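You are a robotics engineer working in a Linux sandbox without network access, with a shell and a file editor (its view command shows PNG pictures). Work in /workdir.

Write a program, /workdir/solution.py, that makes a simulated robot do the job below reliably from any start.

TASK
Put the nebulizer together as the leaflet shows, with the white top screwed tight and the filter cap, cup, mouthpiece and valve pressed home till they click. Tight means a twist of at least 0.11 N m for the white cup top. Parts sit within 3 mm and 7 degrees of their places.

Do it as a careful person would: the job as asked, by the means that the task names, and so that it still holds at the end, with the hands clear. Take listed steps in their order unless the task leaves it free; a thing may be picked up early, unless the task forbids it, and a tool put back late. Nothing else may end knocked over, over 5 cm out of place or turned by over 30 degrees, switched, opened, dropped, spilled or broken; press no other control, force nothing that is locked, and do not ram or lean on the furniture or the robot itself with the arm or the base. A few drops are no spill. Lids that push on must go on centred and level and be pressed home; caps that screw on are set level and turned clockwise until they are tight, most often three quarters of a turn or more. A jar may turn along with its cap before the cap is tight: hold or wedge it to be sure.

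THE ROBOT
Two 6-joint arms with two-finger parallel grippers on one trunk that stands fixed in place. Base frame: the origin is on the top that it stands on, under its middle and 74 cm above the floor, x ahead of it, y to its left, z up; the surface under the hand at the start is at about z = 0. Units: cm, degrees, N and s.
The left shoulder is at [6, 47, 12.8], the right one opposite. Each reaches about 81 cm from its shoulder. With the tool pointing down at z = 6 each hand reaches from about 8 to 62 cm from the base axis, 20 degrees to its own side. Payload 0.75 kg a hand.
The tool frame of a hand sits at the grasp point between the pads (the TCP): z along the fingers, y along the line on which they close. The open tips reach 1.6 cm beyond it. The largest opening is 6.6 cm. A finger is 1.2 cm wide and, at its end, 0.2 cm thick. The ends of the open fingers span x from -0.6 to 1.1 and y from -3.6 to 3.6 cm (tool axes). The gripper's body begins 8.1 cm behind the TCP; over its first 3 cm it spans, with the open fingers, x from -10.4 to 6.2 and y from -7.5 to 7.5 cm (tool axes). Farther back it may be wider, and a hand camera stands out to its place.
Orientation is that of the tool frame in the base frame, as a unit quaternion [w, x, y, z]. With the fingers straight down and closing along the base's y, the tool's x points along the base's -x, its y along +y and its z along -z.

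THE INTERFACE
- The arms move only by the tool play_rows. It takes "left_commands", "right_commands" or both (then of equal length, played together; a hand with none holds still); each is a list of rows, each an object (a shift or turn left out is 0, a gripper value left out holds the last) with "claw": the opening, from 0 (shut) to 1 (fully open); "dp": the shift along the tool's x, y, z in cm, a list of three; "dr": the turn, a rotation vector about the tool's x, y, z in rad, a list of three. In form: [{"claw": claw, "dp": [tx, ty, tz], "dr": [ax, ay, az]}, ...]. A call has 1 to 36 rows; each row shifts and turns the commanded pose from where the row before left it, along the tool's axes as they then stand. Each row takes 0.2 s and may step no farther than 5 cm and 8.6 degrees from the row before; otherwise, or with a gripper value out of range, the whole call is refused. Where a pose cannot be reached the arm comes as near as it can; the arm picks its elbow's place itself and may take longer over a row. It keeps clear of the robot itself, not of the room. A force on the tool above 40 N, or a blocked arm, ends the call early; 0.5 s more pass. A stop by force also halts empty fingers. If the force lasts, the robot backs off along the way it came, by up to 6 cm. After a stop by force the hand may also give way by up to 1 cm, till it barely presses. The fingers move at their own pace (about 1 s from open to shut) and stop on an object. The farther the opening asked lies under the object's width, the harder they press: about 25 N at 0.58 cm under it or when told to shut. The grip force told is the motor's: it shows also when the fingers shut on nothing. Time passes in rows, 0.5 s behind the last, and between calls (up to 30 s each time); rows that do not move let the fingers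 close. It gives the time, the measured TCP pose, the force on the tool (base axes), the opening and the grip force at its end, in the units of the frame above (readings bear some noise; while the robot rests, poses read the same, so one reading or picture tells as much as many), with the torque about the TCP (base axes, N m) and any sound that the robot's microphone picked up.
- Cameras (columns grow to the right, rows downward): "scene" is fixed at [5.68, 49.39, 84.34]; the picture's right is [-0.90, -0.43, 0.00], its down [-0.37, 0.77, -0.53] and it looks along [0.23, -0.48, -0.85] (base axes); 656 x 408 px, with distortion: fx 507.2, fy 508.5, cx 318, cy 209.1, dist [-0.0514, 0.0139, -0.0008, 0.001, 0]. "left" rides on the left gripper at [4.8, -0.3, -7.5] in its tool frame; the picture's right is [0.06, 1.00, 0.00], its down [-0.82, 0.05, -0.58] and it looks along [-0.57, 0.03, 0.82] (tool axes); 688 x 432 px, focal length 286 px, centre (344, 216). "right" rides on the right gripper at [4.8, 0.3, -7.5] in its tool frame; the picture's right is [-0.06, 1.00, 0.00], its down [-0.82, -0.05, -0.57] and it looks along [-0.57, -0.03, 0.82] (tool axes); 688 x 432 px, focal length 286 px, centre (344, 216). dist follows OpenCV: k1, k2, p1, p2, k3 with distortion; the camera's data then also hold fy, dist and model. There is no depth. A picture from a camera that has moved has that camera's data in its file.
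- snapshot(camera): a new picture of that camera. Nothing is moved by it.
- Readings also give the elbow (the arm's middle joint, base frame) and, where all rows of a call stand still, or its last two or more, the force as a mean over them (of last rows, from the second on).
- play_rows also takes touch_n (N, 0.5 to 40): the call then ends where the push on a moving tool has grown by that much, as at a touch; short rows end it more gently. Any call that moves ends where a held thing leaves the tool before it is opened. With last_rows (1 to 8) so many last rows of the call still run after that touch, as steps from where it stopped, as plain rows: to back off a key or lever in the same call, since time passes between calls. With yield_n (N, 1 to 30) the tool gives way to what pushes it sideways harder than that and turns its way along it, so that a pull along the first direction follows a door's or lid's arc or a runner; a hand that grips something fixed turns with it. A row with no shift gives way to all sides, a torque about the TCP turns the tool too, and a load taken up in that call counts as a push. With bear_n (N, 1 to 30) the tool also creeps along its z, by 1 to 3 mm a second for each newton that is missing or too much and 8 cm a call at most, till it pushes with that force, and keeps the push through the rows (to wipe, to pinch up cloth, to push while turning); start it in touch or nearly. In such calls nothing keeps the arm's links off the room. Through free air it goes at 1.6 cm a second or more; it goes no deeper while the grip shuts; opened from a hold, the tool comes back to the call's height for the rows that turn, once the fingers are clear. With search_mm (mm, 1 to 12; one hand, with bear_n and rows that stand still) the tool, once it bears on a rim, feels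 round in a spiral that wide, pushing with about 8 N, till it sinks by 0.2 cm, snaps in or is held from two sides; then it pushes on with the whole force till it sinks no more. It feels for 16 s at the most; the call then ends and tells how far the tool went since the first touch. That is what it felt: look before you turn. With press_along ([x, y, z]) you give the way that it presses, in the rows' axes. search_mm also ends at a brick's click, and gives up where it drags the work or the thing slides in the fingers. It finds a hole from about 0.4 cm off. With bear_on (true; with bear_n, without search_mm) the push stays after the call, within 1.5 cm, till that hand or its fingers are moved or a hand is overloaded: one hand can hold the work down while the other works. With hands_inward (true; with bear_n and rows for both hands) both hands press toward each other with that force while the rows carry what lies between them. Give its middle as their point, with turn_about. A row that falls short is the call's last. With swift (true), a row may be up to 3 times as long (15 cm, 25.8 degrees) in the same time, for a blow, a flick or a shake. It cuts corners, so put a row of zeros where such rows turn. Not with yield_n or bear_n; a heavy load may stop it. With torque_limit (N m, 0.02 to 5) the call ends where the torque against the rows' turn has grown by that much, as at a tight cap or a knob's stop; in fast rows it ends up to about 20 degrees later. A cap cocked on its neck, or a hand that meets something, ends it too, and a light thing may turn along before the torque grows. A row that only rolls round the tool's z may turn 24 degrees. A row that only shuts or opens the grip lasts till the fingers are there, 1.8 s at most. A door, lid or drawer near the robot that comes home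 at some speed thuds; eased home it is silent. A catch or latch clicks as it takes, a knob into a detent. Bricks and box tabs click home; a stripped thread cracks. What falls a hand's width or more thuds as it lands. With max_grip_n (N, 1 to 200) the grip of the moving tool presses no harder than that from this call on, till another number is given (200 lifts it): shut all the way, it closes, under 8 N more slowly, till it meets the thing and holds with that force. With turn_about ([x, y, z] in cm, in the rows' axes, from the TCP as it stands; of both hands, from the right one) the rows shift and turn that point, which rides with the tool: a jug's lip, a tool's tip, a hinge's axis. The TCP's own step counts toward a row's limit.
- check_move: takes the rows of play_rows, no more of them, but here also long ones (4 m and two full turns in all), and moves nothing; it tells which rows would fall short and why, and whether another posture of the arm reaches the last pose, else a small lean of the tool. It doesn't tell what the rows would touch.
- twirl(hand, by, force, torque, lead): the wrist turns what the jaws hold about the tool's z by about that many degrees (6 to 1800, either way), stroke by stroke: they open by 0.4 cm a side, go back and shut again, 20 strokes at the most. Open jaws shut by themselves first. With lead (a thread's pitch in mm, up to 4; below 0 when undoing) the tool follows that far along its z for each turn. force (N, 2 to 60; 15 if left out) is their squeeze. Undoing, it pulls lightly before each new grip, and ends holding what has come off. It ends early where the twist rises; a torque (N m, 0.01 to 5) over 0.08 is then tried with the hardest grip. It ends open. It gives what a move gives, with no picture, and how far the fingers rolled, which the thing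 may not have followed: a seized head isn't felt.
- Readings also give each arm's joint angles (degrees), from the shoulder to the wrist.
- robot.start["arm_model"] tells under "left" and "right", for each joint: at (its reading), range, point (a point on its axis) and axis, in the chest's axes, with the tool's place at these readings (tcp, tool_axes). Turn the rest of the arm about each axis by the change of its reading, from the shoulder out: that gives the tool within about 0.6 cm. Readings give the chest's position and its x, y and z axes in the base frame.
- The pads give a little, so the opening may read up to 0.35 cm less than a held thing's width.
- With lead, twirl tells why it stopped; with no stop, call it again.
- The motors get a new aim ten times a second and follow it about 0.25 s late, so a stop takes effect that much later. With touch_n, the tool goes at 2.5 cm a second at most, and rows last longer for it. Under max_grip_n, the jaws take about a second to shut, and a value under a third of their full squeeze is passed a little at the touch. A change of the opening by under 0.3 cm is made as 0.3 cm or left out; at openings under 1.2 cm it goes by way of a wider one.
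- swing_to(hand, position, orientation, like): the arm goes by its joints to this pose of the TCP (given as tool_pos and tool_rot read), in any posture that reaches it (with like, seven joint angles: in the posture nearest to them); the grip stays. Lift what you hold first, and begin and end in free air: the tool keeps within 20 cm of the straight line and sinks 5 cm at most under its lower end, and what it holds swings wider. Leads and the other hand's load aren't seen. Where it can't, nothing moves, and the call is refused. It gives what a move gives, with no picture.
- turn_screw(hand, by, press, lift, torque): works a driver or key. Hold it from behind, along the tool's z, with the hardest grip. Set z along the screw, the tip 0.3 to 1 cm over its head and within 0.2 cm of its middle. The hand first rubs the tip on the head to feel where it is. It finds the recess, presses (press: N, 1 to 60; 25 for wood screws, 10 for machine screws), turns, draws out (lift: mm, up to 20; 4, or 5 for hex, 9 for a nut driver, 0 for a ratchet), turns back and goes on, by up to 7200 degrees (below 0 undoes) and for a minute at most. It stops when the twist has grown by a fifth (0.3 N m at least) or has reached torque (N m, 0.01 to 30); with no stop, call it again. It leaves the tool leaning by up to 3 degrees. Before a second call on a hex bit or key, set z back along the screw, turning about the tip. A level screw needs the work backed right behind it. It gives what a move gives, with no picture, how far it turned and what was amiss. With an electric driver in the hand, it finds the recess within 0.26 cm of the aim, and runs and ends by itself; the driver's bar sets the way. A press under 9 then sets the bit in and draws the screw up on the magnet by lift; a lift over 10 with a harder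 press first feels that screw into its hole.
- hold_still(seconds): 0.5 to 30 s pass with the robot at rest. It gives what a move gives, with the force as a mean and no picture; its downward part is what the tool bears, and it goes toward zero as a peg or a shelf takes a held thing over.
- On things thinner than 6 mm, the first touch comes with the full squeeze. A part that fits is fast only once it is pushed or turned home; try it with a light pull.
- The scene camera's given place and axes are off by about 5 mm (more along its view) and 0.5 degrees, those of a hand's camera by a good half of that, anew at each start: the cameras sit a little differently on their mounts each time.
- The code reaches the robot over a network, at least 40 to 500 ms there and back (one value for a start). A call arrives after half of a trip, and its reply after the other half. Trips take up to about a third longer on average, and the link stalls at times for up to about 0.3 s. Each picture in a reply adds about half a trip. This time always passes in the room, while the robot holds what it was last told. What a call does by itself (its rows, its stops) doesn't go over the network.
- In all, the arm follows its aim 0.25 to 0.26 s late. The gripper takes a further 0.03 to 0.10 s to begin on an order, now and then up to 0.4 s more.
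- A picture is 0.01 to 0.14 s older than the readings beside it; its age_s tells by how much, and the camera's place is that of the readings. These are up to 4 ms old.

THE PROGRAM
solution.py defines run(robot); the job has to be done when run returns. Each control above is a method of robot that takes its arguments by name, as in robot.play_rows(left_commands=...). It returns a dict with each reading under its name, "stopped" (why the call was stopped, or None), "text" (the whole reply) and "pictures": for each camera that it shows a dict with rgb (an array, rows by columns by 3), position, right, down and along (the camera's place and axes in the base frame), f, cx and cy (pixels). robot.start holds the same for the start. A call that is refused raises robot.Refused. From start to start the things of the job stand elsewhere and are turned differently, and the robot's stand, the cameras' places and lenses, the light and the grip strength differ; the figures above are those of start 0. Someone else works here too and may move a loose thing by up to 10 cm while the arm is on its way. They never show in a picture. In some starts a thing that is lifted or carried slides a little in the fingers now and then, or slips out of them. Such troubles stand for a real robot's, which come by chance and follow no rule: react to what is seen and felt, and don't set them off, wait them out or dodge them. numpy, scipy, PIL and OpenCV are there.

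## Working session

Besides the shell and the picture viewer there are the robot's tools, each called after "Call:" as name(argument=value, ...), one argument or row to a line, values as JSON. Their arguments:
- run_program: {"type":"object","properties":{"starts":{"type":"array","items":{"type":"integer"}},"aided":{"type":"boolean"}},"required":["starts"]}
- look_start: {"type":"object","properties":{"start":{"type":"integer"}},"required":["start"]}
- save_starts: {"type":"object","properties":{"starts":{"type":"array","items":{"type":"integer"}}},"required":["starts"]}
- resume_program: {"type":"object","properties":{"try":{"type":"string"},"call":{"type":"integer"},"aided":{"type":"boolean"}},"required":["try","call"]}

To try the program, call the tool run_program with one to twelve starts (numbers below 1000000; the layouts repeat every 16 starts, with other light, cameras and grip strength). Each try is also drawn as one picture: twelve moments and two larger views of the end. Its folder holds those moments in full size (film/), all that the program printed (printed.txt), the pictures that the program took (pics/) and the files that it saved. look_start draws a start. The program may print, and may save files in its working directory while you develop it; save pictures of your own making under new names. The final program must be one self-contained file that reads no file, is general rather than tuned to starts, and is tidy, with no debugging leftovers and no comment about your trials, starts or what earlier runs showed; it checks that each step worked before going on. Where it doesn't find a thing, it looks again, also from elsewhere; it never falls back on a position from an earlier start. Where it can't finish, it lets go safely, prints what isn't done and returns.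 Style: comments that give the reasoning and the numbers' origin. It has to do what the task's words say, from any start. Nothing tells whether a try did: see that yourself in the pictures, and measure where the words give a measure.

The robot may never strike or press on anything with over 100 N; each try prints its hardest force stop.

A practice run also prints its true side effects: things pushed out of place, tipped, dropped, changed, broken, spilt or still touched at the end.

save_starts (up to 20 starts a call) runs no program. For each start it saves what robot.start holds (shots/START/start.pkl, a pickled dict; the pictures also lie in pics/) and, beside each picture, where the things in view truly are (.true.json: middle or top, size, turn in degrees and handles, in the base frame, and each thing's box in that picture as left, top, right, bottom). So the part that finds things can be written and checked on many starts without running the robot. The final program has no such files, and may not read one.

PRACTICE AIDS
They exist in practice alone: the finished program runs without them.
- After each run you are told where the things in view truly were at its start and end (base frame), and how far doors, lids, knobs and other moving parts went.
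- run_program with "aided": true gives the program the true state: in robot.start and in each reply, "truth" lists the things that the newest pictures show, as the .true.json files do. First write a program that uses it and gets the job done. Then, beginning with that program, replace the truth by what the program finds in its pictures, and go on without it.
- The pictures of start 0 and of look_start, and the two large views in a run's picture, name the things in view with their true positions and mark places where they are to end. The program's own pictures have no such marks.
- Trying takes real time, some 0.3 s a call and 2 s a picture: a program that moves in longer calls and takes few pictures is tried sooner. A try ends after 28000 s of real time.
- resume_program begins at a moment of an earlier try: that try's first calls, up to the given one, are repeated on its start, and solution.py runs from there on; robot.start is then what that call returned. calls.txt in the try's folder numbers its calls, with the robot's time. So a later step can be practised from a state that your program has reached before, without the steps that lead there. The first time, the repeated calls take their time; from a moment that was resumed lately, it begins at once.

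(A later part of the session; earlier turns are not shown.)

```bash
cd /workdir && cat dev/rec.py dev/lib.py dev/show.py dev/lg.sh dev/tr.py dev/ed.py dev/build.py; ls; ls runs 2>/dev/null | tail -20
```

```text
import pickle, traceback
np.set_printoptions(precision=2, suppress=True, linewidth=200)
LOG = []
class Rec:
    def __init__(s, robot):
        s.robot = robot; s.start = robot.start; s.Refused = robot.Refused; LOG.append(('start', {}, robot.start, '')); s.tag = ''
    def __getattr__(s, n):
        def f(**kw):
            r = getattr(s.robot, n)(**kw); LOG.append((n, kw, r, s.tag))
            extra = [l for l in r.get('text', '').split('\n') if l and not l.startswith(('left_', 'right_', 'chest', 'clock', 'left joints', 'right joints', 'stops so far'))]
            if extra and n != 'snapshot': log('     #', n, extra)
            return r
        return f
def dump():
    out = []
    for n, kw, r, tag in LOG:
        r = dict(r)
        r['pictures'] = {c: {**{k: v for k, v in p.items() if k != 'rgb'}, 'jpg': cv2.imencode('.jpg', p['rgb'], [cv2.IMWRITE_JPEG_QUALITY, 97, cv2.IMWRITE_JPEG_SAMPLING_FACTOR, cv2.IMWRITE_JPEG_SAMPLING_FACTOR_444])[1]} for c, p in r.get('pictures', {}).items()}
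        out.append((n, kw, r, tag))
    pickle.dump(out, open('log.pkl', 'wb')); pickle.dump(KEPT, open('kept.pkl', 'wb'))
OUT = open('log.txt', 'w')
def log(*a): print(f'[{len(LOG) - 1}]', *a, file=OUT, flush=True)
KEPT = {}
def keep(job, arm, view):
    KEPT[max(i for i, e in enumerate(LOG) if e[0] == 'snapshot')] = dict(side=arm.side, pose=view.pose.copy(), tool=arm.tool, width=arm.width, things={n: b.pose.copy() for n, b in job.things.items()}, load=arm.load and (arm.load.name, arm.load.pose.copy()), errors=arm.errors.copy())
TRUE_NAMES = {'nebulizer leaflet': 'leaflet', 'nebulizer compressor': 'compressor', 'air filter': 'filter', 'green baffle': 'baffle', 'blue filter cap': 'cap', 'nebulizer cup': 'cup', 'white cup top': 'top', 'clear mouthpiece': 'mouthpiece', 'orange valve': 'valve', 'gray peg tray': 'right tray', 'small gray tray': 'left tray'}
def report(job, name):
    P = job.things[name].pose; t = None
    for e in LOG:
        for x in e[2].get('truth') or []:
            if TRUE_NAMES.get(x['name']) == name: t = x
    rel = inverse(job.things['compressor'].pose) @ P
    log('   EST', name, P[:3, 3], 'yaw %.1f tilt %.1f' % (heading(P[:, 0]), tilt_of(P)), 'rel', rel[:3, 3], '' if t is None else f"TRUE {t['centre']} yaw {t.get('yaw')} tilt {t.get('tilt')} z {t.get('foot_top_z')}")
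main = globals().get('run')
def run(robot):
    try: main(Rec(robot))
    except Exception: log(traceback.format_exc()); print(traceback.format_exc()[-300:])
    finally: dump()

import sys, glob, pickle, os
sys.path.insert(0,'/workdir/dev')
from sheet import *
def log(*a): print(*a)
def keep(*a): pass
def report(*a): pass
for f in sorted(glob.glob('/workdir/src/[0-8]*.py')): exec(compile(open(f).read(),f,'exec'))
np.set_printoptions(precision=2, suppress=True, linewidth=200)
NAMES={'nebulizer leaflet':'leaflet','nebulizer compressor':'compressor','air filter':'filter','green baffle':'baffle','blue filter cap':'cap','nebulizer cup':'cup','white cup top':'top','clear mouthpiece':'mouthpiece','orange valve':'valve','gray peg tray':'trayR','small gray tray':'trayL'}
def builder(n): return globals()[n.rstrip('LR')+'_shape']
def true_pose(t):
    n=NAMES[t['name']]; P=shift(*t['centre'][:2],t['foot_top_z'][0])@turn('z',t['yaw'])
    if n=='mouthpiece': P=P@shift(0,1.45,0)
    return P
def campose(p):
    T=np.eye(4); T[:3,:3]=Rotation.from_matrix(np.array([p['right'],p['down'],p['along']]).T).as_matrix(); T[:3,3]=p['position']; return T
def darkmask(v):
    d=(cv2.GaussianBlur(v.rgb,(0,0),1).max(2)<0.42*np.percentile(v.rgb[:150].max(2),60)).astype(np.uint8)
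    d[:135]=0
    n,lab,st,_=cv2.connectedComponentsWithStats(cv2.morphologyEx(d,cv2.MORPH_OPEN,np.ones((5,5))))
    m=np.isin(lab,[i for i in range(1,n) if st[i,4]>5000]).astype(np.uint8)
    v.free[cv2.dilate(m,np.ones((13,13)))>0]=0
def draw(v,bodies,hiding=(),zoom=2,box=None):
    im=cv2.resize(v.rgb,None,fx=zoom,fy=zoom,interpolation=cv2.INTER_CUBIC)
    for b in bodies:
        _,px,out,_,looks=v.edges_of(b,[*bodies,*hiding]); d,w=v.match(px,out,looks,2)
        for p,dd,ww in zip(px,d,w):
            c=(0,255,0) if ww>0 and abs(dd)<0.6 else (255,255,0) if ww>0 and abs(dd)<1.2 else (255,0,0)
            cv2.circle(im,tuple(np.round((p+0.5)*zoom-0.5).astype(int).tolist()),1,c,-1)
    if box: im=im[int(box[1]*zoom):int(box[3]*zoom),int(box[0]*zoom):int(box[2]*zoom)]
    return im
def coarse(v,bodies,rng=24):
    E=[v.edges_of(b,bodies) for b in bodies]; px=np.concatenate([e[1] for e in E])[::2]; out=np.concatenate([e[2] for e in E])[::2]; lk=np.concatenate([e[4] for e in E])[::2]
    ch=cv2.GaussianBlur(v.channels,(0,0),2.5); g=np.stack(np.meshgrid(np.arange(-rng,rng+1,2),np.arange(-rng,rng+1,2)),-1).reshape(-1,2)
    P=px[:,None]+g; r=np.arange(len(px))
    f=(sample(ch,P-2*out[:,None])-sample(ch,P+2*out[:,None]))[r,:,lk[:,0]]*lk[:,1:]*sample(v.free,P)
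    d=g[np.tanh(f/20).sum(0).argmax()]
    v.pose=v.pose@turn('y',-np.degrees(d[0]/v.focal)*0.9)@turn('x',np.degrees(d[1]/v.focal)*0.9)

def truth_of(st):
    import json
    T={}
    for f in glob.glob(f'/workdir/shots/{st}/pics/*.true.json'):
        d=json.load(open(f)); d=d if isinstance(d,list) else d.get('things',d)
        for t in d:
            if t['name'] in NAMES: T[NAMES[t['name']]]=true_pose(t)
    return T
def load(run):
    L=pickle.load(open(f'/workdir/runs/{run}/log.pkl','rb'))
    for i,(n,kw,r,tag) in enumerate(L):
        for c,p in r.get('pictures',{}).items():
            if 'jpg' in p: p['rgb']=cv2.imdecode(p['jpg'],1)
    return L
def scene_of(L,K,i):
    k=K[i]; v=View(L[i][2]['pictures'][k['side']],k['pose']); v.hide_fingers(k['tool'],k['width'])
    SH={**FURNITURE,**{n:p.shape for n,p in PARTS.items()}}
    if len(k['things'])>=3 and i>22:
        for n,p in PARTS.items():
            if n in k['things'] or (k['load'] and k['load'][0]==n): break
            SH['compressor']=SH['compressor'].joined(p.shape,p.seat)
    B={n:Body(SH[n],p) for n,p in k['things'].items()}
    if k['load']:
        n,p=k['load']; B[n]=Body(squeezed_filter_shape(k['width'],p[1,:3]) if n=='filter' else SH[n],k['tool']@p)
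    return v,B
def kept(run): return pickle.load(open(f'/workdir/runs/{run}/kept.pkl','rb'))
"""show.py RUN idx... : overlay of believed poses; -f full, -n no overlay, -z:NAME zoom on a thing"""
from lib import *
run=sys.argv[1]; L=load(run); K=pickle.load(open(f'/workdir/runs/{run}/kept.pkl','rb'))
full='-f' in sys.argv; ids=[int(a) for a in sys.argv[2:] if a[0]!='-']; ims=[]; z=[a[3:] for a in sys.argv if a.startswith('-z:')]
for i in ids:
    v,B=scene_of(L,K,i)
    box=(184,0,504,300); zoom=1.25
    if z: c=v.project(carry(B[z[0]].pose,(0,0,1.5))); c=np.clip(c,60,(628,372)); box=(c[0]-60,c[1]-60,c[0]+60,c[1]+60); zoom=3
    for b in ([[]] if '-n' in sys.argv else [[],list(B.values())] if '-b' in sys.argv else [list(B.values())]):
        ims.append(draw(v,b,zoom=1) if full else draw(v,b,zoom=zoom,box=tuple(np.round(box))))
sheet(ims,cols=(2 if len(ims)<=4 else 3) if full else min(4,len(ims)),labels=np.repeat(ids,len(ims)//len(ids)).tolist())
#!/bin/bash
# lg.sh run from to [exclude-regex]
awk -F'[][]' -v a=$2 -v b=$3 '$2>=a && $2<=b' /workdir/runs/$1/log.txt | grep -Ev "${4:-   miss|   look|  turn|   track|wide|nudged}" | sed 's/ rel \[.*\] TRUE/ TRUE/; s/  */ /g' | cut -c1-230
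"""tr.py run a b names: truth at snapshots"""
from lib import *
L=pickle.load(open(f'/workdir/runs/{sys.argv[1]}/log.pkl','rb')); last={}
for i in range(int(sys.argv[2]),min(int(sys.argv[3])+1,len(L))):
    for t in L[i][2].get('truth') or []:
        n=NAMES.get(t['name']); s=(t['centre'],t.get('yaw'),t.get('tilt'),t.get('foot_top_z'))
        if n in sys.argv[4:] and last.get(n)!=s: print(i,n,*s); last[n]=s
def sub(p,a,b):
    p='/workdir/'+p; s=open(p).read(); assert s.count(a)==1,(p,a,s.count(a)); open(p,'w').write(s.replace(a,b))
def cut(p,a,b,new):
    p='/workdir/'+p; s=open(p).read(); i=s.index(a); j=s.index(b,i) if b else len(s); open(p,'w').write(s[:i]+new+s[j:])
G,S,M,T,V,A,W,P,J=('src/'+n+'.py' for n in '10_geometry 20_shape 30_models 35_parts 40_vision 50_arm 60_world 70_plan 80_job'.split())
"""python3 dev/build.py [main.py ...]  -> solution.py ; with --final strips #DEV lines"""
import sys,glob
final='--final' in sys.argv; extra=[a for a in sys.argv[1:] if not a.startswith('--')]
files=sorted(glob.glob('/workdir/src/[0-9]*.py'))+([] if final else ['/workdir/dev/rec.py'])+extra
s=''.join(open(f).read() for f in files)
if final: s=''.join(l for l in s.splitlines(True) if '#DEV' not in l)
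open('/workdir/solution.py','w').write(s.rstrip('\n')+'\n'); compile(s,'solution.py','exec'); print(len(s.splitlines()),'lines')
dev
pics
runs
shots
solution.py
src
start0
006_start3
007_start11
007_start3
008_start11
008_start3
008_start5
008_start6
009_start1
009_start11
009_start5
009_start6
010_start0
010_start1
010_start11
010_start6
011_start0
011_start1
011_start11
011_start2
011_start7
```

```bash
cd /workdir && grep -n "TROUBLE\|LOST\|left the tool\|== fit" runs/011_start7/log.txt | head -30; grep -n "TROUBLE\|LOST\|left the tool\|== fit" runs/011_start2/log.txt | head -30; ls runs/011_start7 runs/011_start7/film; cat runs/011_start7/printed.txt | tail -20
```

```text
33:[18] == fit filter 0
80:[53] == fit cap 0
141:[106] == fit cup 0
223:[164] == fit baffle 0
272:[203] == fit top 0
432:[362] == fit mouthpiece 0
446:[376]      # play_rows ['stopped in row 5 (right hand): the held thing left the tool; the commanded pose is now the measured one']
447:[376] TROUBLE the right arm met something on its way
448:[377]    LOST mouthpiece [ 32.78 -21.49  15.51]
450:[380] == fit mouthpiece 1
465:[392] TROUBLE something has been moved
466:[394] == fit mouthpiece 2
476:[402] TROUBLE something has been moved
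477:[404] == fit mouthpiece 3
487:[412] TROUBLE something has been moved
488:[414] == fit mouthpiece 4
498:[422] TROUBLE something has been moved
499:[424] == fit mouthpiece 5
509:[432] TROUBLE something has been moved
510:[434] == fit mouthpiece 6
520:[442] TROUBLE something has been moved
32:[20] == fit filter 0
75:[50] TROUBLE the filter does not go in
76:[51] == fit filter 1
101:[68] TROUBLE the filter does not go in
102:[69] == fit filter 2
134:[91] == fit cap 0
202:[147] == fit cup 0
279:[215] TROUBLE the cup did not click
280:[217] == fit cup 1
306:[240] == fit baffle 0
355:[279] == fit top 0
509:[448] == fit mouthpiece 0
596:[510] == fit valve 0
runs/011_start7:
calls.txt
film
film.png
kept.pkl
log.pkl
log.txt
pics
printed.txt
solution.py

runs/011_start7/film:
00_0s.png
01_47s.png
02_77s.png
03_118s.png
04_169s.png
05_214s.png
06_302s.png
07_374s.png
08_516s.png
09_685s.png
10_764s.png
11_858s.png
mouthpiece TROUBLE the right arm met something on its way
mouthpiece TROUBLE something has been moved
mouthpiece TROUBLE something has been moved
mouthpiece TROUBLE something has been moved
mouthpiece TROUBLE something has been moved
mouthpiece TROUBLE something has been moved
mouthpiece TROUBLE something has been moved
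```

```bash
cd /workdir && dev/lg.sh 011_start7 362 392 'xxxx'; cd dev; python3 tr.py 011_start7 360 392 mouthpiece; cd ..; dev/lg.sh 011_start2 20 92 'xxxx'
```

```text
[362] look left compr=0.92 left =0.96 right=0.96 top=0.68 mouth=0.87 valve=1.00
[362] off top [-0.03 0.02 -0.07] 0.3 -170.5
[362] == fit mouthpiece 0
[362] off mouthpiece [-16.13 23.3 -13.67] 0.1 117.4
[362] plan 1.82 right 10
[366] look right right=1.00 mouth=0.81
[367] miss [-0.04 0.03 0.03 0.07 0.36 -0.53]
[368] look right right=1.00 mouth=0.80
[369] miss [ 0.17 0.07 0.23 0.05 -0.17 -0.2 ]
[370] look right right=1.00 mouth=0.92
[371] miss [ 0.05 0.04 0.09 -0.12 0.05 0.13]
[372] look right right=1.00 mouth=0.92
[372] EST mouthpiece [ 32.6 -21.71 0.37] yaw -67.3 tilt 0.0 TRUE [31.6, -22.1, 2.7] yaw -67.0 tilt 0 z [0.4, 4.9]
[373] shut 2.7 22.4
[375] look right right=1.00
[375] track 0.89 [ 0.02 0. -0.04 0.04 -0.03 -0.49] w 2.7 22.9
[376] # play_rows ['stopped in row 5 (right hand): the held thing left the tool; the commanded pose is now the measured one']
[376] TROUBLE the right arm met something on its way
[377] LOST mouthpiece [ 32.78 -21.49 15.51]
[378] look right right=0.91 valve=0.96
[380] == fit mouthpiece 1
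[380] -- find mouthpiece
[383] nudged? mouthpiece 0.22 0.22
[383] look right right=0.92 mouth=0.22 valve=1.00
[383] search mouthpiece 0.61 [ 29.91 -27.96 0.3 ]
[385] nudged? mouthpiece 0.31 0.29
[385] look right left =1.00 right=0.96 mouth=0.31 valve=1.00
[387] nudged? mouthpiece 0.44 0.46
[387] look right right=1.00 mouth=0.44
[387] search mouthpiece 0.5 [ 29.91 -27.96 0.3 ]
[389] look right compr=0.97 left =0.96 right=0.99 mouth=0.55 valve=0.99
[389] off mouthpiece [-13.78 29.67 -13.77] 0.0 124.4
[389] plan 1.82 right 10
[392] nudged? mouthpiece 0.35 0.39
[392] look right right=0.95 mouth=0.35 valve=0.98
[392] TROUBLE something has been moved
360 mouthpiece [31.6, -22.1, 2.7] -67.0 0 [0.4, 4.9]
374 mouthpiece [31.5, -22.2, 5.2] -66.0 0 [2.9, 7.5]
376 mouthpiece [30.4, -27.5, 1.9] -116.0 32 [-1.6, 5.4]
377 mouthpiece [30.4, -27.6, 1.9] -116.0 32 [-1.6, 5.5]
[20] look left compr=0.58 left =0.96
[20] search filter 1.0 [29.26 18.6 0.3 ]
[20] search cap 0.92 [28.66 10.95 0.3 ]
[20] search cup 0.89 [36.01 14.25 0.3 ]
[20] EST right tray [ 34.35 -30.71 -0. ] yaw -0.1 tilt 0.0 TRUE [33.4, -30.5, 1.0] yaw -91.0 tilt 0 z [0.0, 2.0]
[20] EST baffle [ 30.4 -26.62 0.38] yaw -0.1 tilt 0.0 TRUE [29.5, -26.5, 2.9] yaw -91.0 tilt 0 z [0.4, 5.4]
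[20] EST top [ 37.91 -26.95 0.38] yaw -0.0 tilt 0.0 TRUE [37.0, -26.9, 2.1] yaw -91.0 tilt 0 z [0.4, 3.8]
[20] EST mouthpiece [ 38.41 -34.65 0.35] yaw 61.3 tilt 0.0 TRUE [36.0, -34.5, 2.7] yaw -91.0 tilt 0 z [0.4, 4.9]
[20] EST valve [ 29.67 -34.14 0.47] yaw -0.0 tilt 0.0 TRUE [28.7, -34.0, 1.3] yaw -91.0 tilt 0 z [0.4, 2.3]
[20] EST compressor [37.02 -8.04 -0. ] yaw 104.6 tilt 0.0 TRUE [36.2, -7.9, 4.6] yaw 104.0 tilt 0 z [0.0, 9.1]
[20] EST left tray [32.44 14.68 -0. ] yaw 84.5 tilt 0.0 TRUE [31.8, 14.8, 0.6] yaw -96.0 tilt 0 z [0.0, 1.1]
[20] EST filter [29.29 18.5 0.37] yaw -0.0 tilt 0.0 TRUE [28.7, 18.7, 1.4] yaw -96.0 tilt 0 z [0.4, 2.4]
[20] EST cap [28.63 11.48 0.25] yaw -0.0 tilt 0.0 TRUE [27.9, 11.7, 1.6] yaw -96.0 tilt 0 z [0.4, 2.9]
[20] EST cup [35.94 14.33 0.33] yaw 0.0 tilt 0.0 TRUE [35.3, 14.5, 3.3] yaw -96.0 tilt 0 z [0.4, 6.2]
[20] == fit filter 0
[20] off filter [32.14 0.78 -7.42] 0.0 -104.6
[20] plan 3.7 left 28
[23] look left left =1.00 filte=0.88 cap=0.99 cup=0.92
[24] miss [-0.08 -0.03 0.01 -0.25 -0.06 -0.16]
[25] look left left =1.00 filte=0.85 cap=0.91 cup=0.83
[26] miss [ 0.09 0.03 0.12 -0.23 0.01 -0.21]
[27] look left left =0.95 filte=0.88 cap=0.87 cup=0.82
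[28] miss [ 0.14 0.05 -0.03 0.35 -0.2 0.09]
[29] look left left =0.91 filte=0.87 cap=0.99 cup=0.79
[29] EST filter [29.3 18.5 0.38] yaw -0.0 tilt 0.0 TRUE [28.7, 18.7, 1.4] yaw -96.0 tilt 0 z [0.4, 2.4]
[30] shut 1.33 5.2
[32] look left left =1.00 cap=0.95
[32] wide track 1 0.78 0.78 [-0.06 0.01 -0.01 -0.1 0.01 0.07]
[32] track 0.78 [-0.06 0.01 -0.01 -0.1 0.01 0.07] w 1.33 5.2
[34] look left compr=0.94 right=0.95 baffl=0.81 top=0.97
[34] track 0.88 [-0.01 0. 0.02 -0.02 0.29 0.03] w 1.33 5.2
[36] look left compr=0.95 right=0.93 baffl=0.99 top=0.94 valve=0.98
[36] wide track 1 0.66 0.73 [ 0.04 0. -0.07 -0.03 0.16 0.03]
[36] track 0.66 [ 0.03 0. -0.02 -0.02 -0.05 -0. ] w 1.33 5.4
[38] look left compr=0.93 right=0.95 baffl=1.00 top=0.89 valve=0.92
[38] track 0.98 [-0.04 0. 0.02 -0.04 0. 0.03] w 1.33 5.6
[38] miss [-0.11 -0.13 0.56 -0.49 -0.27 0.17]
[40] look left compr=0.89 right=0.95 baffl=0.98 top=1.00
[40] wide track 1 0.8 0.8 [ 0.04 -0.01 -0.07 0.06 0.27 -0.04]
[40] track 0.8 [ 0.02 -0. -0.02 0.06 0.12 -0.05] w 1.33 5.1
[40] miss [-0.01 -0.02 -0.88 0.38 0.32 0.15]
[42] look left compr=0.90 right=0.95 baffl=0.98 top=1.00
[42] wide track 1 0.8 0.82 [ 0.02 -0. -0.06 0. 0.15 0.01]
[42] track 0.8 [ 0. -0. -0. 0. -0.01 -0. ] w 1.33 5.3
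[42] miss [-0.04 -0.03 -0.35 0.45 0.15 -0.29]
[44] look left compr=0.87 right=0.94 baffl=0.96
[44] wide track 1 0.77 0.83 [ 0.03 -0. -0.06 -0. 0.14 0.01]
[44] track 0.77 [ 0.01 -0. -0.01 -0. -0.07 -0. ] w 1.33 5.2
[44] miss [ 0. -0.04 -0.46 0.31 0.15 -0.14]
[45] in 0.45 [ 0.03 -0.07 -0.16 0.14 0.08 -0.03] [13.3, -27.5, 2.5]
[46] in 0.0 [ 0.04 -0.08 0.26 -0.27 -0.09 -0. ] [12.9, -26.7, 3.5]
[46] push [0. 0. 0.] 1.0 None 1.33
[47] push [-0.06 0.08 -0.01] 4.9 [0.84, -2.22, -1.6] 1.33
[48] push [-0.08 0.2 0.04] 8.6 [10.07, -19.89, 8.92] 1.33
[50] look left compr=0.87 right=0.94 baffl=0.99
[50] track 0.84 [-0.04 0. -0.02 -0.06 -0.2 0.08] w 1.33 5.9
[50] rest [-0.06 0.06 0.81 -0.07 -0.02 -0.21]
[50] TROUBLE the filter does not go in
[51] == fit filter 1
[53] look left compr=0.95 right=0.87 baffl=0.93 top=0.94 valve=0.90
[53] wide track 1 0.78 0.78 [-0.04 -0.01 0.04 0.06 -0.11 -0.04]
[53] track 0.78 [-0.04 -0.01 0.04 0.06 -0.11 -0.04] w 1.33 5.7
[55] look left compr=0.94 right=0.96 baffl=0.98 valve=0.98
[55] track 0.92 [ 0. 0.01 -0.01 -0.12 0.08 0.1 ] w 1.33 6.0
[57] look left compr=0.94 right=0.96 baffl=0.98 top=0.95 valve=0.93
[57] track 0.86 [-0. 0. 0. -0.01 0. -0. ] w 1.33 5.7
[57] miss [-0.05 -0.17 0.28 -0.57 -0.12 -0.03]
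[59] look left compr=0.90 right=0.94 baffl=0.99 top=0.98 valve=0.97
[59] track 0.96 [ 0.01 -0. -0.01 0.05 0.11 -0.01] w 1.33 5.6
[59] miss [ 0.04 0.02 -0.09 0.23 0.29 -0.08]
[61] look left compr=0.86 right=0.94 baffl=0.99 top=0.87
[61] track 0.93 [ 0.01 0. -0.02 -0.01 -0.08 0.01] w 1.33 5.8
[61] miss [ 0.02 0.08 -0.57 0.56 0.02 0.37]
[63] look left compr=0.89 right=0.95 baffl=0.96 top=0.97
[63] track 0.86 [-0.02 -0.01 0.02 0.07 0.02 -0.08] w 1.33 5.5
[63] miss [-0.05 -0.09 -0.26 0.01 0.41 -0.11]
[64] in 0.45 [ 0.04 -0.16 0.37 -0.27 0.11 -0.09] [13.7, -24.7, 4.3]
[65] in 0.0 [ 0.01 -0.09 0.75 -0.71 -0.3 -0.01] [11.7, -22.6, 5.9]
[65] push [0. 0. 0.] 3.5 None 1.33
[66] push [ 0.01 0.17 -0.12] 7.1 [7.17, -13.17, 2.33] 1.33
[68] look left compr=0.89 right=0.94 baffl=0.96
[68] track 0.9 [-0. 0. -0.01 -0.02 -0.04 0.02] w 1.33 6.0
[68] rest [ 0.02 0.06 0.99 -0.34 -0.39 -0.05]
[68] TROUBLE the filter does not go in
[69] == fit filter 2
[71] look left compr=0.94 right=0.86 baffl=0.93 top=0.91 mouth=0.65 valve=0.89
[71] track 0.9 [-0.01 -0. 0.01 0.04 -0.16 -0.03] w 1.33 5.9
[73] look left compr=0.94 right=0.92 baffl=0.99 top=0.96 valve=0.95
[73] wide track 1 0.8 0.84 [ 0.08 0. -0.15 -0.03 0.25 -0. ]
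[73] track 0.8 [ 0.04 0. -0.05 -0.06 0.06 0.04] w 1.33 5.8
[75] look left compr=0.91 right=0.96 baffl=0.98 top=0.93 valve=0.93
[75] track 0.96 [-0.02 0. 0.01 -0.02 0.07 0.04] w 1.33 6.1
[75] miss [-0.2 0.02 -0.77 0.64 0.7 -0.37]
[77] look left compr=0.90 right=0.95 baffl=0.99 top=0.95 valve=0.97
[77] track 0.88 [-0. -0. 0.01 0.02 0.05 -0.02] w 1.33 5.9
[77] miss [ 0.03 -0.07 -0.54 0.32 0.38 -0.15]
[79] look left compr=0.90 right=0.94 baffl=0.99 top=0.98 valve=0.97
[79] track 0.9 [-0. -0. 0.01 -0. 0.01 0. ] w 1.33 5.7
[79] miss [ 0.16 -0.05 -0.16 -0.02 -0.05 0.34]
[81] look left compr=0.88 right=0.94 baffl=0.98 top=1.00 valve=1.00
[81] track 0.92 [ 0. -0. -0.01 0. -0. 0. ] w 1.33 5.7
[81] miss [ 0.02 -0.05 -0.02 -0.15 -0.02 0.16]
[82] in 0.45 [-0.02 0. -0.09 -0.04 -0.03 0.08] [13.6, -26.9, 2.4]
[83] in 0.0 [-0. -0.05 0.33 -0.35 -0.09 0.06] [11.2, -22.2, 6.8]
[83] push [0. 0. 0.] 1.6 None 1.33
[84] push [-0.07 0.06 -0.01] 5.4 [-2.17, 3.03, -1.27] 1.33
[85] push [-0.07 0.06 -0.01] 8.4 [2.77, -7.17, 3.71] 1.33
[87] look left compr=0.85 right=0.93 baffl=0.98
[87] track 1.0 [ 0.01 -0.01 -0.01 0.07 -0.17 -0.09] w 1.33 5.8
[87] rest [-0.07 0. 0.32 -0.28 -0.14 -0.01]
[89] look left compr=0.93 right=0.95 filte=0.85 baffl=0.98
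[91] nudged? filter 0.61 0.62
[91] look left compr=0.95 right=0.96 filte=0.61 baffl=1.00 top=0.69 valve=0.92
[91] EST filter [ 38.02 -12.19 7.89] yaw -55.9 tilt 0.3 TRUE [37.2, -12.2, 8.8] yaw -148.0 tilt 0 z [7.8, 9.8]
[91] off filter [0.04 0.05 0.08] 0.3 -160.0
[91] off filter [0.04 0.05 0.08] 0.3 -160.0
[91] == fit cap 0
[91] off cap [25.38 3.38 -7.38] 0.1 -104.2
[91] plan 1.98 right 20
```

```bash
cd /workdir && dev/lg.sh 011_start2 147 240 '   miss|   look'
```

```text
[147] EST cap [ 38.09 -12.18 7.69] yaw -75.5 tilt 0.4 TRUE [37.2, -12.2, 9.0] yaw -171.0 tilt 0 z [7.8, 10.3]
[147] off cap [ 0.02 -0.06 -0.13] 0.3 180.0
[147] == fit cup 0
[147] off cup [18.34 -4.61 -7.38] 0.1 -104.5
[151] foot 82.0 0.32
[153] foot 86.5 0.28
[155] foot 85.5 0.45
[155] EST cup [35.95 14.42 0.42] yaw -6.0 tilt 0.0 TRUE [35.3, 14.5, 3.3] yaw -96.0 tilt 0 z [0.4, 6.2]
[155] plan 1.38 left 20
[164] EST cup [35.95 14.42 0.43] yaw -6.0 tilt 0.0 TRUE [35.3, 14.5, 3.3] yaw -96.0 tilt 0 z [0.4, 6.2]
[165] shut 4.03 22.7
[167] track 0.96 [-0.06 -0.01 -0.03 0.14 0.33 -0.05] w 4.03 22.6
[169] track 0.92 [-0.02 0.01 0.02 -0.09 -0.09 0.03] w 4.03 22.6
[171] track 0.86 [ 0.01 -0. -0.01 -0.01 0.04 0. ] w 4.03 22.2
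[173] nudged? mouthpiece 0.15 0.15
[173] track 0.88 [-0. -0.01 0. 0.15 -0.04 -0.05] w 4.03 22.1
[175] nudged? mouthpiece 0.09 0.09
[175] track 0.89 [ 0. 0. -0. 0. 0. -0.] w 4.03 22.3
[177] nudged? mouthpiece 0.08 0.13
[177] track 0.88 [ 0.01 -0. -0.01 0. 0.05 -0. ] w 4.03 22.8
[179] nudged? mouthpiece 0.11 0.11
[179] track 0.91 [ 0. 0. -0. -0.03 0.01 0.01] w 4.03 22.2
[180] in 0.6 [ 0.04 0.02 0.16 0.03 -0.01 0.01] [5.4, -8.9, 0.1]
[181] in 0.0 [ 0.01 0.01 0.21 -0.11 -0.21 -0.04] [1.2, -2.4, -2.5]
[181] push [0. 0. 0.] 1.3 None 4.03
[182] push [-0.02 0.03 -0.04] 4.7 [5.49, -10.01, 2.01] 4.03
[183] push [-0.02 0.05 -0.12] 7.7 [7.97, -13.78, 7.17] 4.03
[185] nudged? mouthpiece 0.03 0.11
[185] track 0.91 [-0.04 -0. 0.02 0.05 -0.62 -0.02] w 4.03 22.2
[185] rest [-0.03 0.1 0.06 -0.55 -0.38 0.14]
[189] EST cup [36.04 -4.44 7.98] yaw 14.7 tilt 0.3 TRUE [35.3, -4.4, 10.8] yaw -77.0 tilt 0 z [7.9, 13.7]
[189] off cup [ 0.01 -0.01 0.17] 0.3 -89.9
[189] press cup right 0
[200] on [ 0.03 -0. 0.1 0.06 0.07 -0.28]
[200] push [0. 0. 0.] 0.7 None 2.74
[201] push [-0.01 0.01 -0.01] 4.1 [2.66, 4.62, 0.67] 2.74
[202] push [-0.03 -0.03 -0.02] 7.6 [10.52, 16.43, 9.79] 2.7
[203] push [-0.06 -0.09 -0.01] 11.2 [1.28, 2.29, 2.98] 2.7
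[204] push [-0.05 -0.09 -0.03] 13.9 [6.25, 10.02, 10.87] 2.7
[205] push [-0.03 -0.07 -0.04] 16.7 [2.61, 3.86, 11.18] 2.66
[206] push [-0.03 -0.07 -0.03] 19.9 [-5.19, -6.82, 7.56] 2.66
[207] push [-0.02 -0.06 -0.04] 23.0 [-3.18, -4.09, 10.23] 2.66
[208] push [-0.02 -0.06 -0.04] 26.2 [-4.51, -6.33, 12.06] 2.66
[209] push [ 0.01 -0.01 -0.08] 29.1 [-1.54, -1.93, 17.92] 2.66
[210] push [ 0.01 -0.01 -0.08] 32.6 [4.62, 6.9, 25.4] 2.63
[211] push [ 0.02 -0.01 -0.08] 36.0 [1.92, 3.79, 24.27] 2.63
[215] EST cup [36.06 -4.45 7.97] yaw 14.6 tilt 0.1 TRUE [35.3, -4.4, 10.8] yaw -76.0 tilt 0 z [7.9, 13.7]
[215] TROUBLE the cup did not click
[217] == fit cup 1
[217] off cup [-0.02 0.01 0.15] 0.0 -89.8
[217] off cup [-0.02 0.01 0.15] 0.0 -89.8
[217] press cup right 0
[227] on [ 0.02 0. 0.06 0.32 -0.37 -0.19]
[227] push [0. 0. 0.] 0.4 None 2.7
[228] push [-0.01 -0.02 0.01] 4.0 [3.83, 6.71, 5.82] 2.7
[229] push [-0.02 -0.04 0.01] 7.5 [3.05, 5.18, 7.98] 2.7
[230] push [-0.02 -0.04 0.01] 10.9 [0.92, 1.8, 8.87] 2.7
[231] push [-0.05 -0.06 -0.04] 14.0 [6.99, 11.31, 15.9] 2.7
[232] push [-0.05 -0.06 -0.04] 17.2 [2.42, 3.82, 14.73] 2.66
[233] push [-0.03 -0.04 -0.05] 20.2 [2.0, 4.04, 17.83] 2.66
[234] push [-0.03 -0.04 -0.06] 23.5 [5.57, 9.53, 22.97] 2.66
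[235] push [-0.02 -0.03 -0.06] 26.8 [3.31, 5.28, 23.8] 2.66
[236] # play_rows ['heard: snap']
[236] push [-0. -0.04 -0.13] 29.8 [5.3, 9.63, 29.51] 2.63
[240] EST cup [36.04 -4.49 7.84] yaw 14.6 tilt 0.3 TRUE [35.3, -4.4, 10.7] yaw -77.0 tilt 0 z [7.8, 13.6]
[240] off cup [-0.04 0.02 0.02] 0.2 -89.8
[240] == fit baffle 0
[240] off baffle [-20.25 11.11 -9.55] 0.1 -104.6
[240] plan 1.72 right 10
```

```bash
cd /workdir && grep -n "^CLICKING" runs/*/solution.py; for r in runs/009* runs/010* runs/011*; do echo $r; grep -n "press mouthpiece" $r/log.txt; done
```

```text
runs/009_start1/solution.py:424:CLICKING = {"cap": (1.3, 0), "cup": (2.8, 0.7), "mouthpiece": (1.4, 0.45), "valve": (1.3, 0)}
runs/009_start11/solution.py:424:CLICKING = {"cap": (1.3, 0), "cup": (2.8, 0.7), "mouthpiece": (1.4, 0.45), "valve": (1.3, 0)}
runs/009_start5/solution.py:424:CLICKING = {"cap": (1.3, 0), "cup": (2.8, 0.7), "mouthpiece": (1.4, 0.45), "valve": (1.3, 0)}
runs/009_start6/solution.py:424:CLICKING = {"cap": (1.3, 0), "cup": (2.8, 0.7), "mouthpiece": (1.4, 0.45), "valve": (1.3, 0)}
runs/010_start0/solution.py:430:CLICKING = {"cap": (1.3, 0), "cup": (2.8, 0.7), "mouthpiece": (2.25, 0), "valve": (1.3, 0)}
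runs/010_start1/solution.py:430:CLICKING = {"cap": (1.3, 0), "cup": (2.8, 0.7), "mouthpiece": (2.25, 0), "valve": (1.3, 0)}
runs/010_start11/solution.py:430:CLICKING = {"cap": (1.3, 0), "cup": (2.8, 0.7), "mouthpiece": (2.25, 0), "valve": (1.3, 0)}
runs/010_start6/solution.py:430:CLICKING = {"cap": (1.3, 0), "cup": (2.8, 0.7), "mouthpiece": (2.25, 0), "valve": (1.3, 0)}
runs/011_start0/solution.py:426:CLICKING = {"cap": (1.3, 0), "cup": (2.8, 0.7), "mouthpiece": (2.25, 0), "valve": (1.3, 0)}
runs/011_start1/solution.py:426:CLICKING = {"cap": (1.3, 0), "cup": (2.8, 0.7), "mouthpiece": (2.25, 0), "valve": (1.3, 0)}
runs/011_start11/solution.py:426:CLICKING = {"cap": (1.3, 0), "cup": (2.8, 0.7), "mouthpiece": (2.25, 0), "valve": (1.3, 0)}
runs/011_start2/solution.py:426:CLICKING = {"cap": (1.3, 0), "cup": (2.8, 0.7), "mouthpiece": (2.25, 0), "valve": (1.3, 0)}
runs/011_start7/solution.py:426:CLICKING = {"cap": (1.3, 0), "cup": (2.8, 0.7), "mouthpiece": (2.25, 0), "valve": (1.3, 0)}
runs/009_start1
runs/009_start11
445:[419] press mouthpiece left 5
469:[443] press mouthpiece left 5
493:[466] press mouthpiece left 5
516:[488] press mouthpiece left 5
540:[511] press mouthpiece left 5
runs/009_start5
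440:[411] press mouthpiece left 0
runs/009_start6
runs/010_start0
runs/010_start1
runs/010_start11
runs/010_start6
471:[416] press mouthpiece right 0
runs/011_start0
460:[397] press mouthpiece left 0
runs/011_start1
522:[445] press mouthpiece left 0
runs/011_start11
472:[404] press mouthpiece left 5
runs/011_start2
571:[485] press mouthpiece right 5
runs/011_start7
```

```bash
cd /workdir && dev/lg.sh 009_start11 410 445; dev/lg.sh 009_start5 405 440; echo; dev/lg.sh 011_start11 392 430;  dev/lg.sh 011_start2 472 510; dev/lg.sh 011_start0 384 420
```

```text
[410] in 1.07 [ 0.03 0.06 0.3 0.35 0. -0.28] [11.8, 21.8, 8.6]
[411] in 0.53 [-0.03 -0.02 0.79 0.77 -0.29 0.01] [-4.1, -8.1, -9.3]
[412] in 0.0 [-0.01 0.02 0.93 0.79 -0.55 -0.03] [2.7, 6.0, 7.7]
[413] push [-0.02 0.02 0.64 0.67 -0.35 0.07] [4.32, 8.75, 10.93]
[415] rest [-0.03 0.02 0.83 0.13 -0.21 0.85]
[419] EST mouthpiece [30.98 2.54 14.6 ] yaw -16.6 tilt 1.3 TRUE [30.8, 0.9, 17.1] yaw -18.0 tilt 1 z [14.8, 19.3]
[419] off mouthpiece [ 0.02 -0. 0.59] 1.3 2.0
[419] press mouthpiece left 5
[429] push [ 0.05 0.07 0.04 -0.31 -0.34 0.12] [8.14, -15.19, 8.28] 1.33
[430] push [ 0.06 0.13 -0.05 -0.1 -0.2 0.13] [6.99, -14.71, 10.31] 1.31
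[431] push [ 0.08 0.34 -0.08 0.45 -0.38 0.31] [1.57, -4.91, 7.16] 1.3
[432] push [ 0.09 0.39 -0.21 0.5 -0.54 0.29] [1.33, -4.69, 9.53] 1.25
[433] push [ 0.07 0.39 -0.22 0.7 -0.66 0.21] [1.45, -5.83, 10.1] 1.25
[434] push [ 0.07 0.4 -0.22 0.74 -0.81 0.21] [1.08, -5.76, 15.01] 1.25
[435] push [ 0.05 0.4 -0.23 0.77 -0.97 0.31] [0.91, -5.93, 16.18] 1.25
[436] push [ 0.05 0.41 -0.25 0.83 -1.13 0.11] [-3.51, -0.51, 16.33] 1.24
[437] push [ 0.02 0.47 -0.24 1.08 -1.15 0.13] [-1.98, -2.93, 20.99] 1.23
[438] push [ 0.01 0.47 -0.26 1.27 -1.27 0.09] [1.82, -9.83, 27.38] 1.22
[439] # play_rows ['stopped in row 4 (left hand): the force on the tool passed its limit at 40 N (the readings are from after the stop); the commanded pose is now the measured one']
[439] push [-0.01 0.45 -0.24 1.22 -1.37 -0.01] [4.75, -16.65, 38.53] 1.22
[443] EST mouthpiece [30.97 2.68 14.66] yaw -18.0 tilt 4.3 TRUE [30.8, 1.1, 17.0] yaw -18.0 tilt 5 z [14.5, 19.5]
[443] TROUBLE the mouthpiece did not click
[443] == fit mouthpiece 1
[443] off mouthpiece [0.01 0.03 0.65] 4.3 0.6
[443] off mouthpiece [0.01 0.03 0.65] 4.3 0.6
[443] press mouthpiece left 5
[405] push [ 0. -0.07 0.33 0.45 -0.46 0.14] [2.94, 6.18, 8.32]
[407] rest [ 0.05 -0.06 0.36 0.82 -0.15 0.22]
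[411] EST mouthpiece [24.97 1.49 14.59] yaw 51.4 tilt 2.2 TRUE [26.3, 0.1, 16.8] yaw 51.0 tilt 2 z [14.4, 19.1]
[411] off mouthpiece [ 0.02 -0.01 0.58] 2.2 -0.4
[411] press mouthpiece left 0
[421] push [-0.04 0.04 0.32 -0.62 -0.08 0.3 ] [6.03, -15.68, 16.61] 1.45
[422] push [-0.04 0.13 0.3 -0.45 -0.24 0.21] [-2.85, 3.1, 5.0] 1.47
[423] push [-0. 0.18 0.29 -0.29 -0.39 0.29] [-1.66, -0.82, 9.06] 1.47
[424] push [-0.01 0.27 0.15 0.03 -0.23 0.37] [-4.3, 4.34, 10.94] 1.47
[425] push [ 0.09 0.23 -0.32 0.52 -0.54 0.41] [-0.21, -4.92, 14.45] 1.3
[426] push [ 0.1 0.23 -0.33 0.6 -0.62 0.42] [-0.39, -6.34, 18.32] 1.3
[427] push [ 0.12 0.23 -0.36 0.77 -0.94 0.41] [0.49, -8.74, 22.81] 1.3
[428] # play_rows ['heard: snap']
[428] push [ 0.15 0.29 -0.86 1.34 -1.02 0.45] [-2.86, -3.22, 20.29] 1.1
[432] EST mouthpiece [25.03 1.57 14.02] yaw 47.0 tilt 1.7 TRUE [26.3, 0.1, 16.3] yaw 46.0 tilt 3 z [13.9, 18.6]
[432] off mouthpiece [0.04 0.02 0.12] 1.7 -4.7
[432] == fit valve 0
[432] off valve [-24.52 -18.43 -17.53] 0.1 -51.7
[432] plan 0.97 right 10

[392] in 1.0 [ 0.02 -0.02 0.33 0.51 -0.39 0.24] [11.3, 23.2, 9.2]
[393] in 0.5 [ 0. -0.02 0.27 0.61 -0.31 -0.1 ] [1.0, 0.6, 2.1]
[394] in 0.0 [ 0.01 -0.01 0.4 0.45 -0.28 0.05] [2.9, 5.5, 5.0]
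[394] push [0. 0. 0.] 2.5 None 2.68
[395] push [-0.01 0.01 -0.25] 4.4 [7.42, 14.92, 14.87] 2.68
[396] push [-0.03 -0.02 -0.25] 7.9 [-1.53, -5.03, 2.5] 2.68
[397] push [-0.05 -0.03 -0.35] 10.8 [2.11, 4.52, 11.43] 2.68
[398] push [-0.04 -0.04 -0.36] 14.1 [-4.72, -10.07, 4.37] 2.68
[400] rest [ 0. -0.02 0.05 -0.39 -0.06 0.29]
[404] EST mouthpiece [30.78 2.8 14.46] yaw -16.0 tilt 0.2 TRUE [30.6, 1.2, 16.7] yaw -16.0 tilt 0 z [14.4, 18.9]
[404] off mouthpiece [-0.01 -0.03 0.5 ] 0.2 0.9
[404] press mouthpiece left 5
[415] on [ 0.11 0. 0.06 -0.08 -0.18 0.38]
[415] push [0. 0. 0.] 0.4 None 2.27
[416] push [-0.02 0.02 -0.01] 3.8 [9.31, -14.78, 7.5] 2.27
[417] push [-0.06 0.1 -0.03] 7.2 [2.75, -4.24, 2.26] 2.27
[418] push [-0.07 0.12 -0.04] 10.0 [7.92, -12.32, 10.55] 2.27
[419] push [-0.07 0.12 -0.05] 12.3 [2.69, -2.68, 4.88] 2.27
[420] push [-0.06 0.12 -0.06] 14.7 [7.47, -11.17, 16.05] 2.27
[421] push [-0.06 0.12 -0.06] 17.2 [1.82, -2.06, 11.13] 2.27
[422] push [-0.05 0.11 -0.06] 19.8 [-1.8, 3.94, 8.48] 2.27
[423] push [-0.01 0.04 -0.08] 22.2 [0.49, 1.34, 13.98] 2.27
[424] push [-0.02 0.1 -0.14] 25.3 [6.27, -8.37, 23.61] 2.27
[425] push [-0.01 0.09 -0.15] 28.1 [3.55, -3.69, 22.12] 2.27
[426] push [-0.03 0.08 -0.37] 29.6 [2.21, -1.56, 21.61] 2.27
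[427] # play_rows ['heard: snap']
[427] push [-0. 0.07 -0.61] 31.0 [1.94, -1.22, 23.42] 2.27
[473] in 1.0 [ 0.06 0.07 -0.11 -0.45 0.04 0.31] [10.7, 15.4, 8.3]
[474] in 0.5 [ 0.04 0.02 0.3 0.17 -0.35 0.37] [8.8, 14.3, 10.1]
[475] in 0.0 [ 0.03 0.02 0.16 0.36 -0.51 0.17] [7.7, 10.8, 11.4]
[475] push [0. 0. 0.] 1.0 None 2.7
[476] push [-0. 0. 0.] 4.5 [4.99, 7.24, 9.76] 2.7
[477] push [ 0. -0.05 -0.05] 7.7 [1.77, 0.29, 7.41] 2.7
[478] push [ 0.01 -0.05 -0.13] 10.5 [4.75, 5.19, 13.03] 2.7
[479] push [-0.09 -0.14 -0.25] 13.3 [9.54, 12.72, 20.03] 2.7
[481] rest [-0.08 -0.1 -0.09 0.62 0.28 -0.04]
[485] EST mouthpiece [35.43 -4.63 14.38] yaw 107.6 tilt 0.6 TRUE [33.6, -5.5, 16.6] yaw -45.0 tilt 1 z [14.3, 18.9]
[485] off mouthpiece [-0.05 0.06 0.42] 0.5 1.4
[485] press mouthpiece right 5
[495] on [ 0.01 0.07 -0.03 -0.04 0.02 -0.03]
[495] push [0. 0. 0.] -0.3 None 2.22
[496] push [ 0.01 -0.01 0.01] 3.3 [7.64, 12.44, 5.53] 2.22
[497] push [-0.02 -0.09 0.01] 6.9 [5.93, 10.56, 4.9] 2.18
[498] push [-0.02 -0.11 -0.01] 9.8 [10.57, 16.42, 13.2] 2.22
[499] push [-0.02 -0.11 -0.01] 12.6 [8.59, 14.06, 13.73] 2.22
[500] push [-0.02 -0.12 0. ] 15.5 [4.13, 5.78, 10.8] 2.22
[501] push [-0.02 -0.12 -0.01] 18.0 [1.15, 1.89, 12.32] 2.22
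[502] push [-0.01 -0.12 -0.01] 20.7 [8.91, 13.06, 20.97] 2.22
[503] push [-0.01 -0.11 -0.01] 23.4 [3.49, 4.36, 17.59] 2.22
[504] push [-0.01 -0.12 0. ] 26.3 [2.55, 3.25, 18.0] 2.22
[505] push [-0. -0.11 -0.07] 28.4 [-5.11, -8.77, 12.51] 2.22
[506] # play_rows ['heard: snap']
[506] push [ 0.01 -0.12 -0.4 ] 29.0 [3.87, 4.26, 21.2] 2.22
[510] EST mouthpiece [35.45 -4.67 14.02] yaw 107.5 tilt 0.5 TRUE [33.7, -5.5, 16.2] yaw -45.0 tilt 1 z [13.8, 18.5]
[510] off mouthpiece [-0.07 0.05 0.06] 0.4 1.3
[510] == fit valve 0
[510] off valve [-26.7 13.82 -17.37] 0.1 -106.3
[510] plan 0.96 right 10
[384] in 1.0 [-0.06 0.02 0.94 0.92 -0.38 0.05] [1.4, 4.1, 6.6]
[384] push [0. 0. 0.] 4.8 None 2.68
[385] push [-0.06 -0.15 -0.61] 5.8 [-4.19, -8.99, 0.01] 2.68
[386] push [-0. -0.15 -0.78] 6.8 [1.13, 0.57, 5.96] 2.68
[387] push [ 0.04 -0.11 -1.25] 6.3 [5.12, 7.89, 10.53] 2.68
[388] push [ 0.03 -0.14 -1.28] 9.0 [0.01, -1.8, 6.31] 2.68
[389] push [ 0.03 -0.12 -1.82] 8.5 [1.49, -0.24, 7.02] 2.68
[390] push [ 0.03 -0.13 -1.84] 11.0 [0.73, -2.39, 8.18] 2.68
[391] push [ 0.03 -0.14 -1.86] 13.4 [5.15, 6.53, 14.08] 2.68
[393] rest [ 0.01 -0.1 -0.03 -0.07 -0.39 -0.13]
[397] EST mouthpiece [34.16 5.86 14.35] yaw -15.8 tilt 0.2 TRUE [33.9, 4.4, 16.7] yaw -15.0 tilt 3 z [14.4, 19.1]
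[397] off mouthpiece [ 0.04 -0.08 0.39] 0.2 0.3
[397] press mouthpiece left 0
[408] on [ 0.06 0.03 0.13 -0.05 -0.18 -0.19]
[408] push [0. 0. 0.] 0.9 None 2.27
[409] push [-0.01 0.01 -0. ] 4.4 [9.16, -11.21, 6.02] 2.27
[410] push [-0.08 0.05 -0.04] 7.7 [3.25, -4.18, 3.34] 2.25
[411] push [-0.1 0.05 -0.05] 10.6 [8.13, -10.42, 10.17] 2.27
[412] push [-0.11 0.05 -0.07] 13.3 [5.5, -7.77, 10.94] 2.25
[413] push [ 0.04 0.12 -0.41] 13.3 [5.22, -4.98, 7.73] 2.21
[414] push [ 0.06 0.15 -0.58] 14.7 [-2.11, 6.16, 1.08] 2.21
[415] push [ 0.06 0.15 -0.59] 16.7 [-4.77, 10.13, 0.95] 2.2
[416] push [ 0.06 0.14 -0.6 ] 18.7 [1.4, 1.9, 9.76] 2.2
[417] push [ 0.08 0.1 -0.62] 20.7 [-3.13, 9.41, 7.2] 2.18
[418] push [ 0.09 0.08 -0.63] 23.2 [5.8, -2.74, 17.76] 2.16
[419] push [ 0.08 0.05 -0.67] 25.5 [9.71, -6.6, 23.89] 2.14
[420] push [ 0.08 0.09 -0.71] 28.2 [-4.23, 13.27, 11.12] 2.18
```

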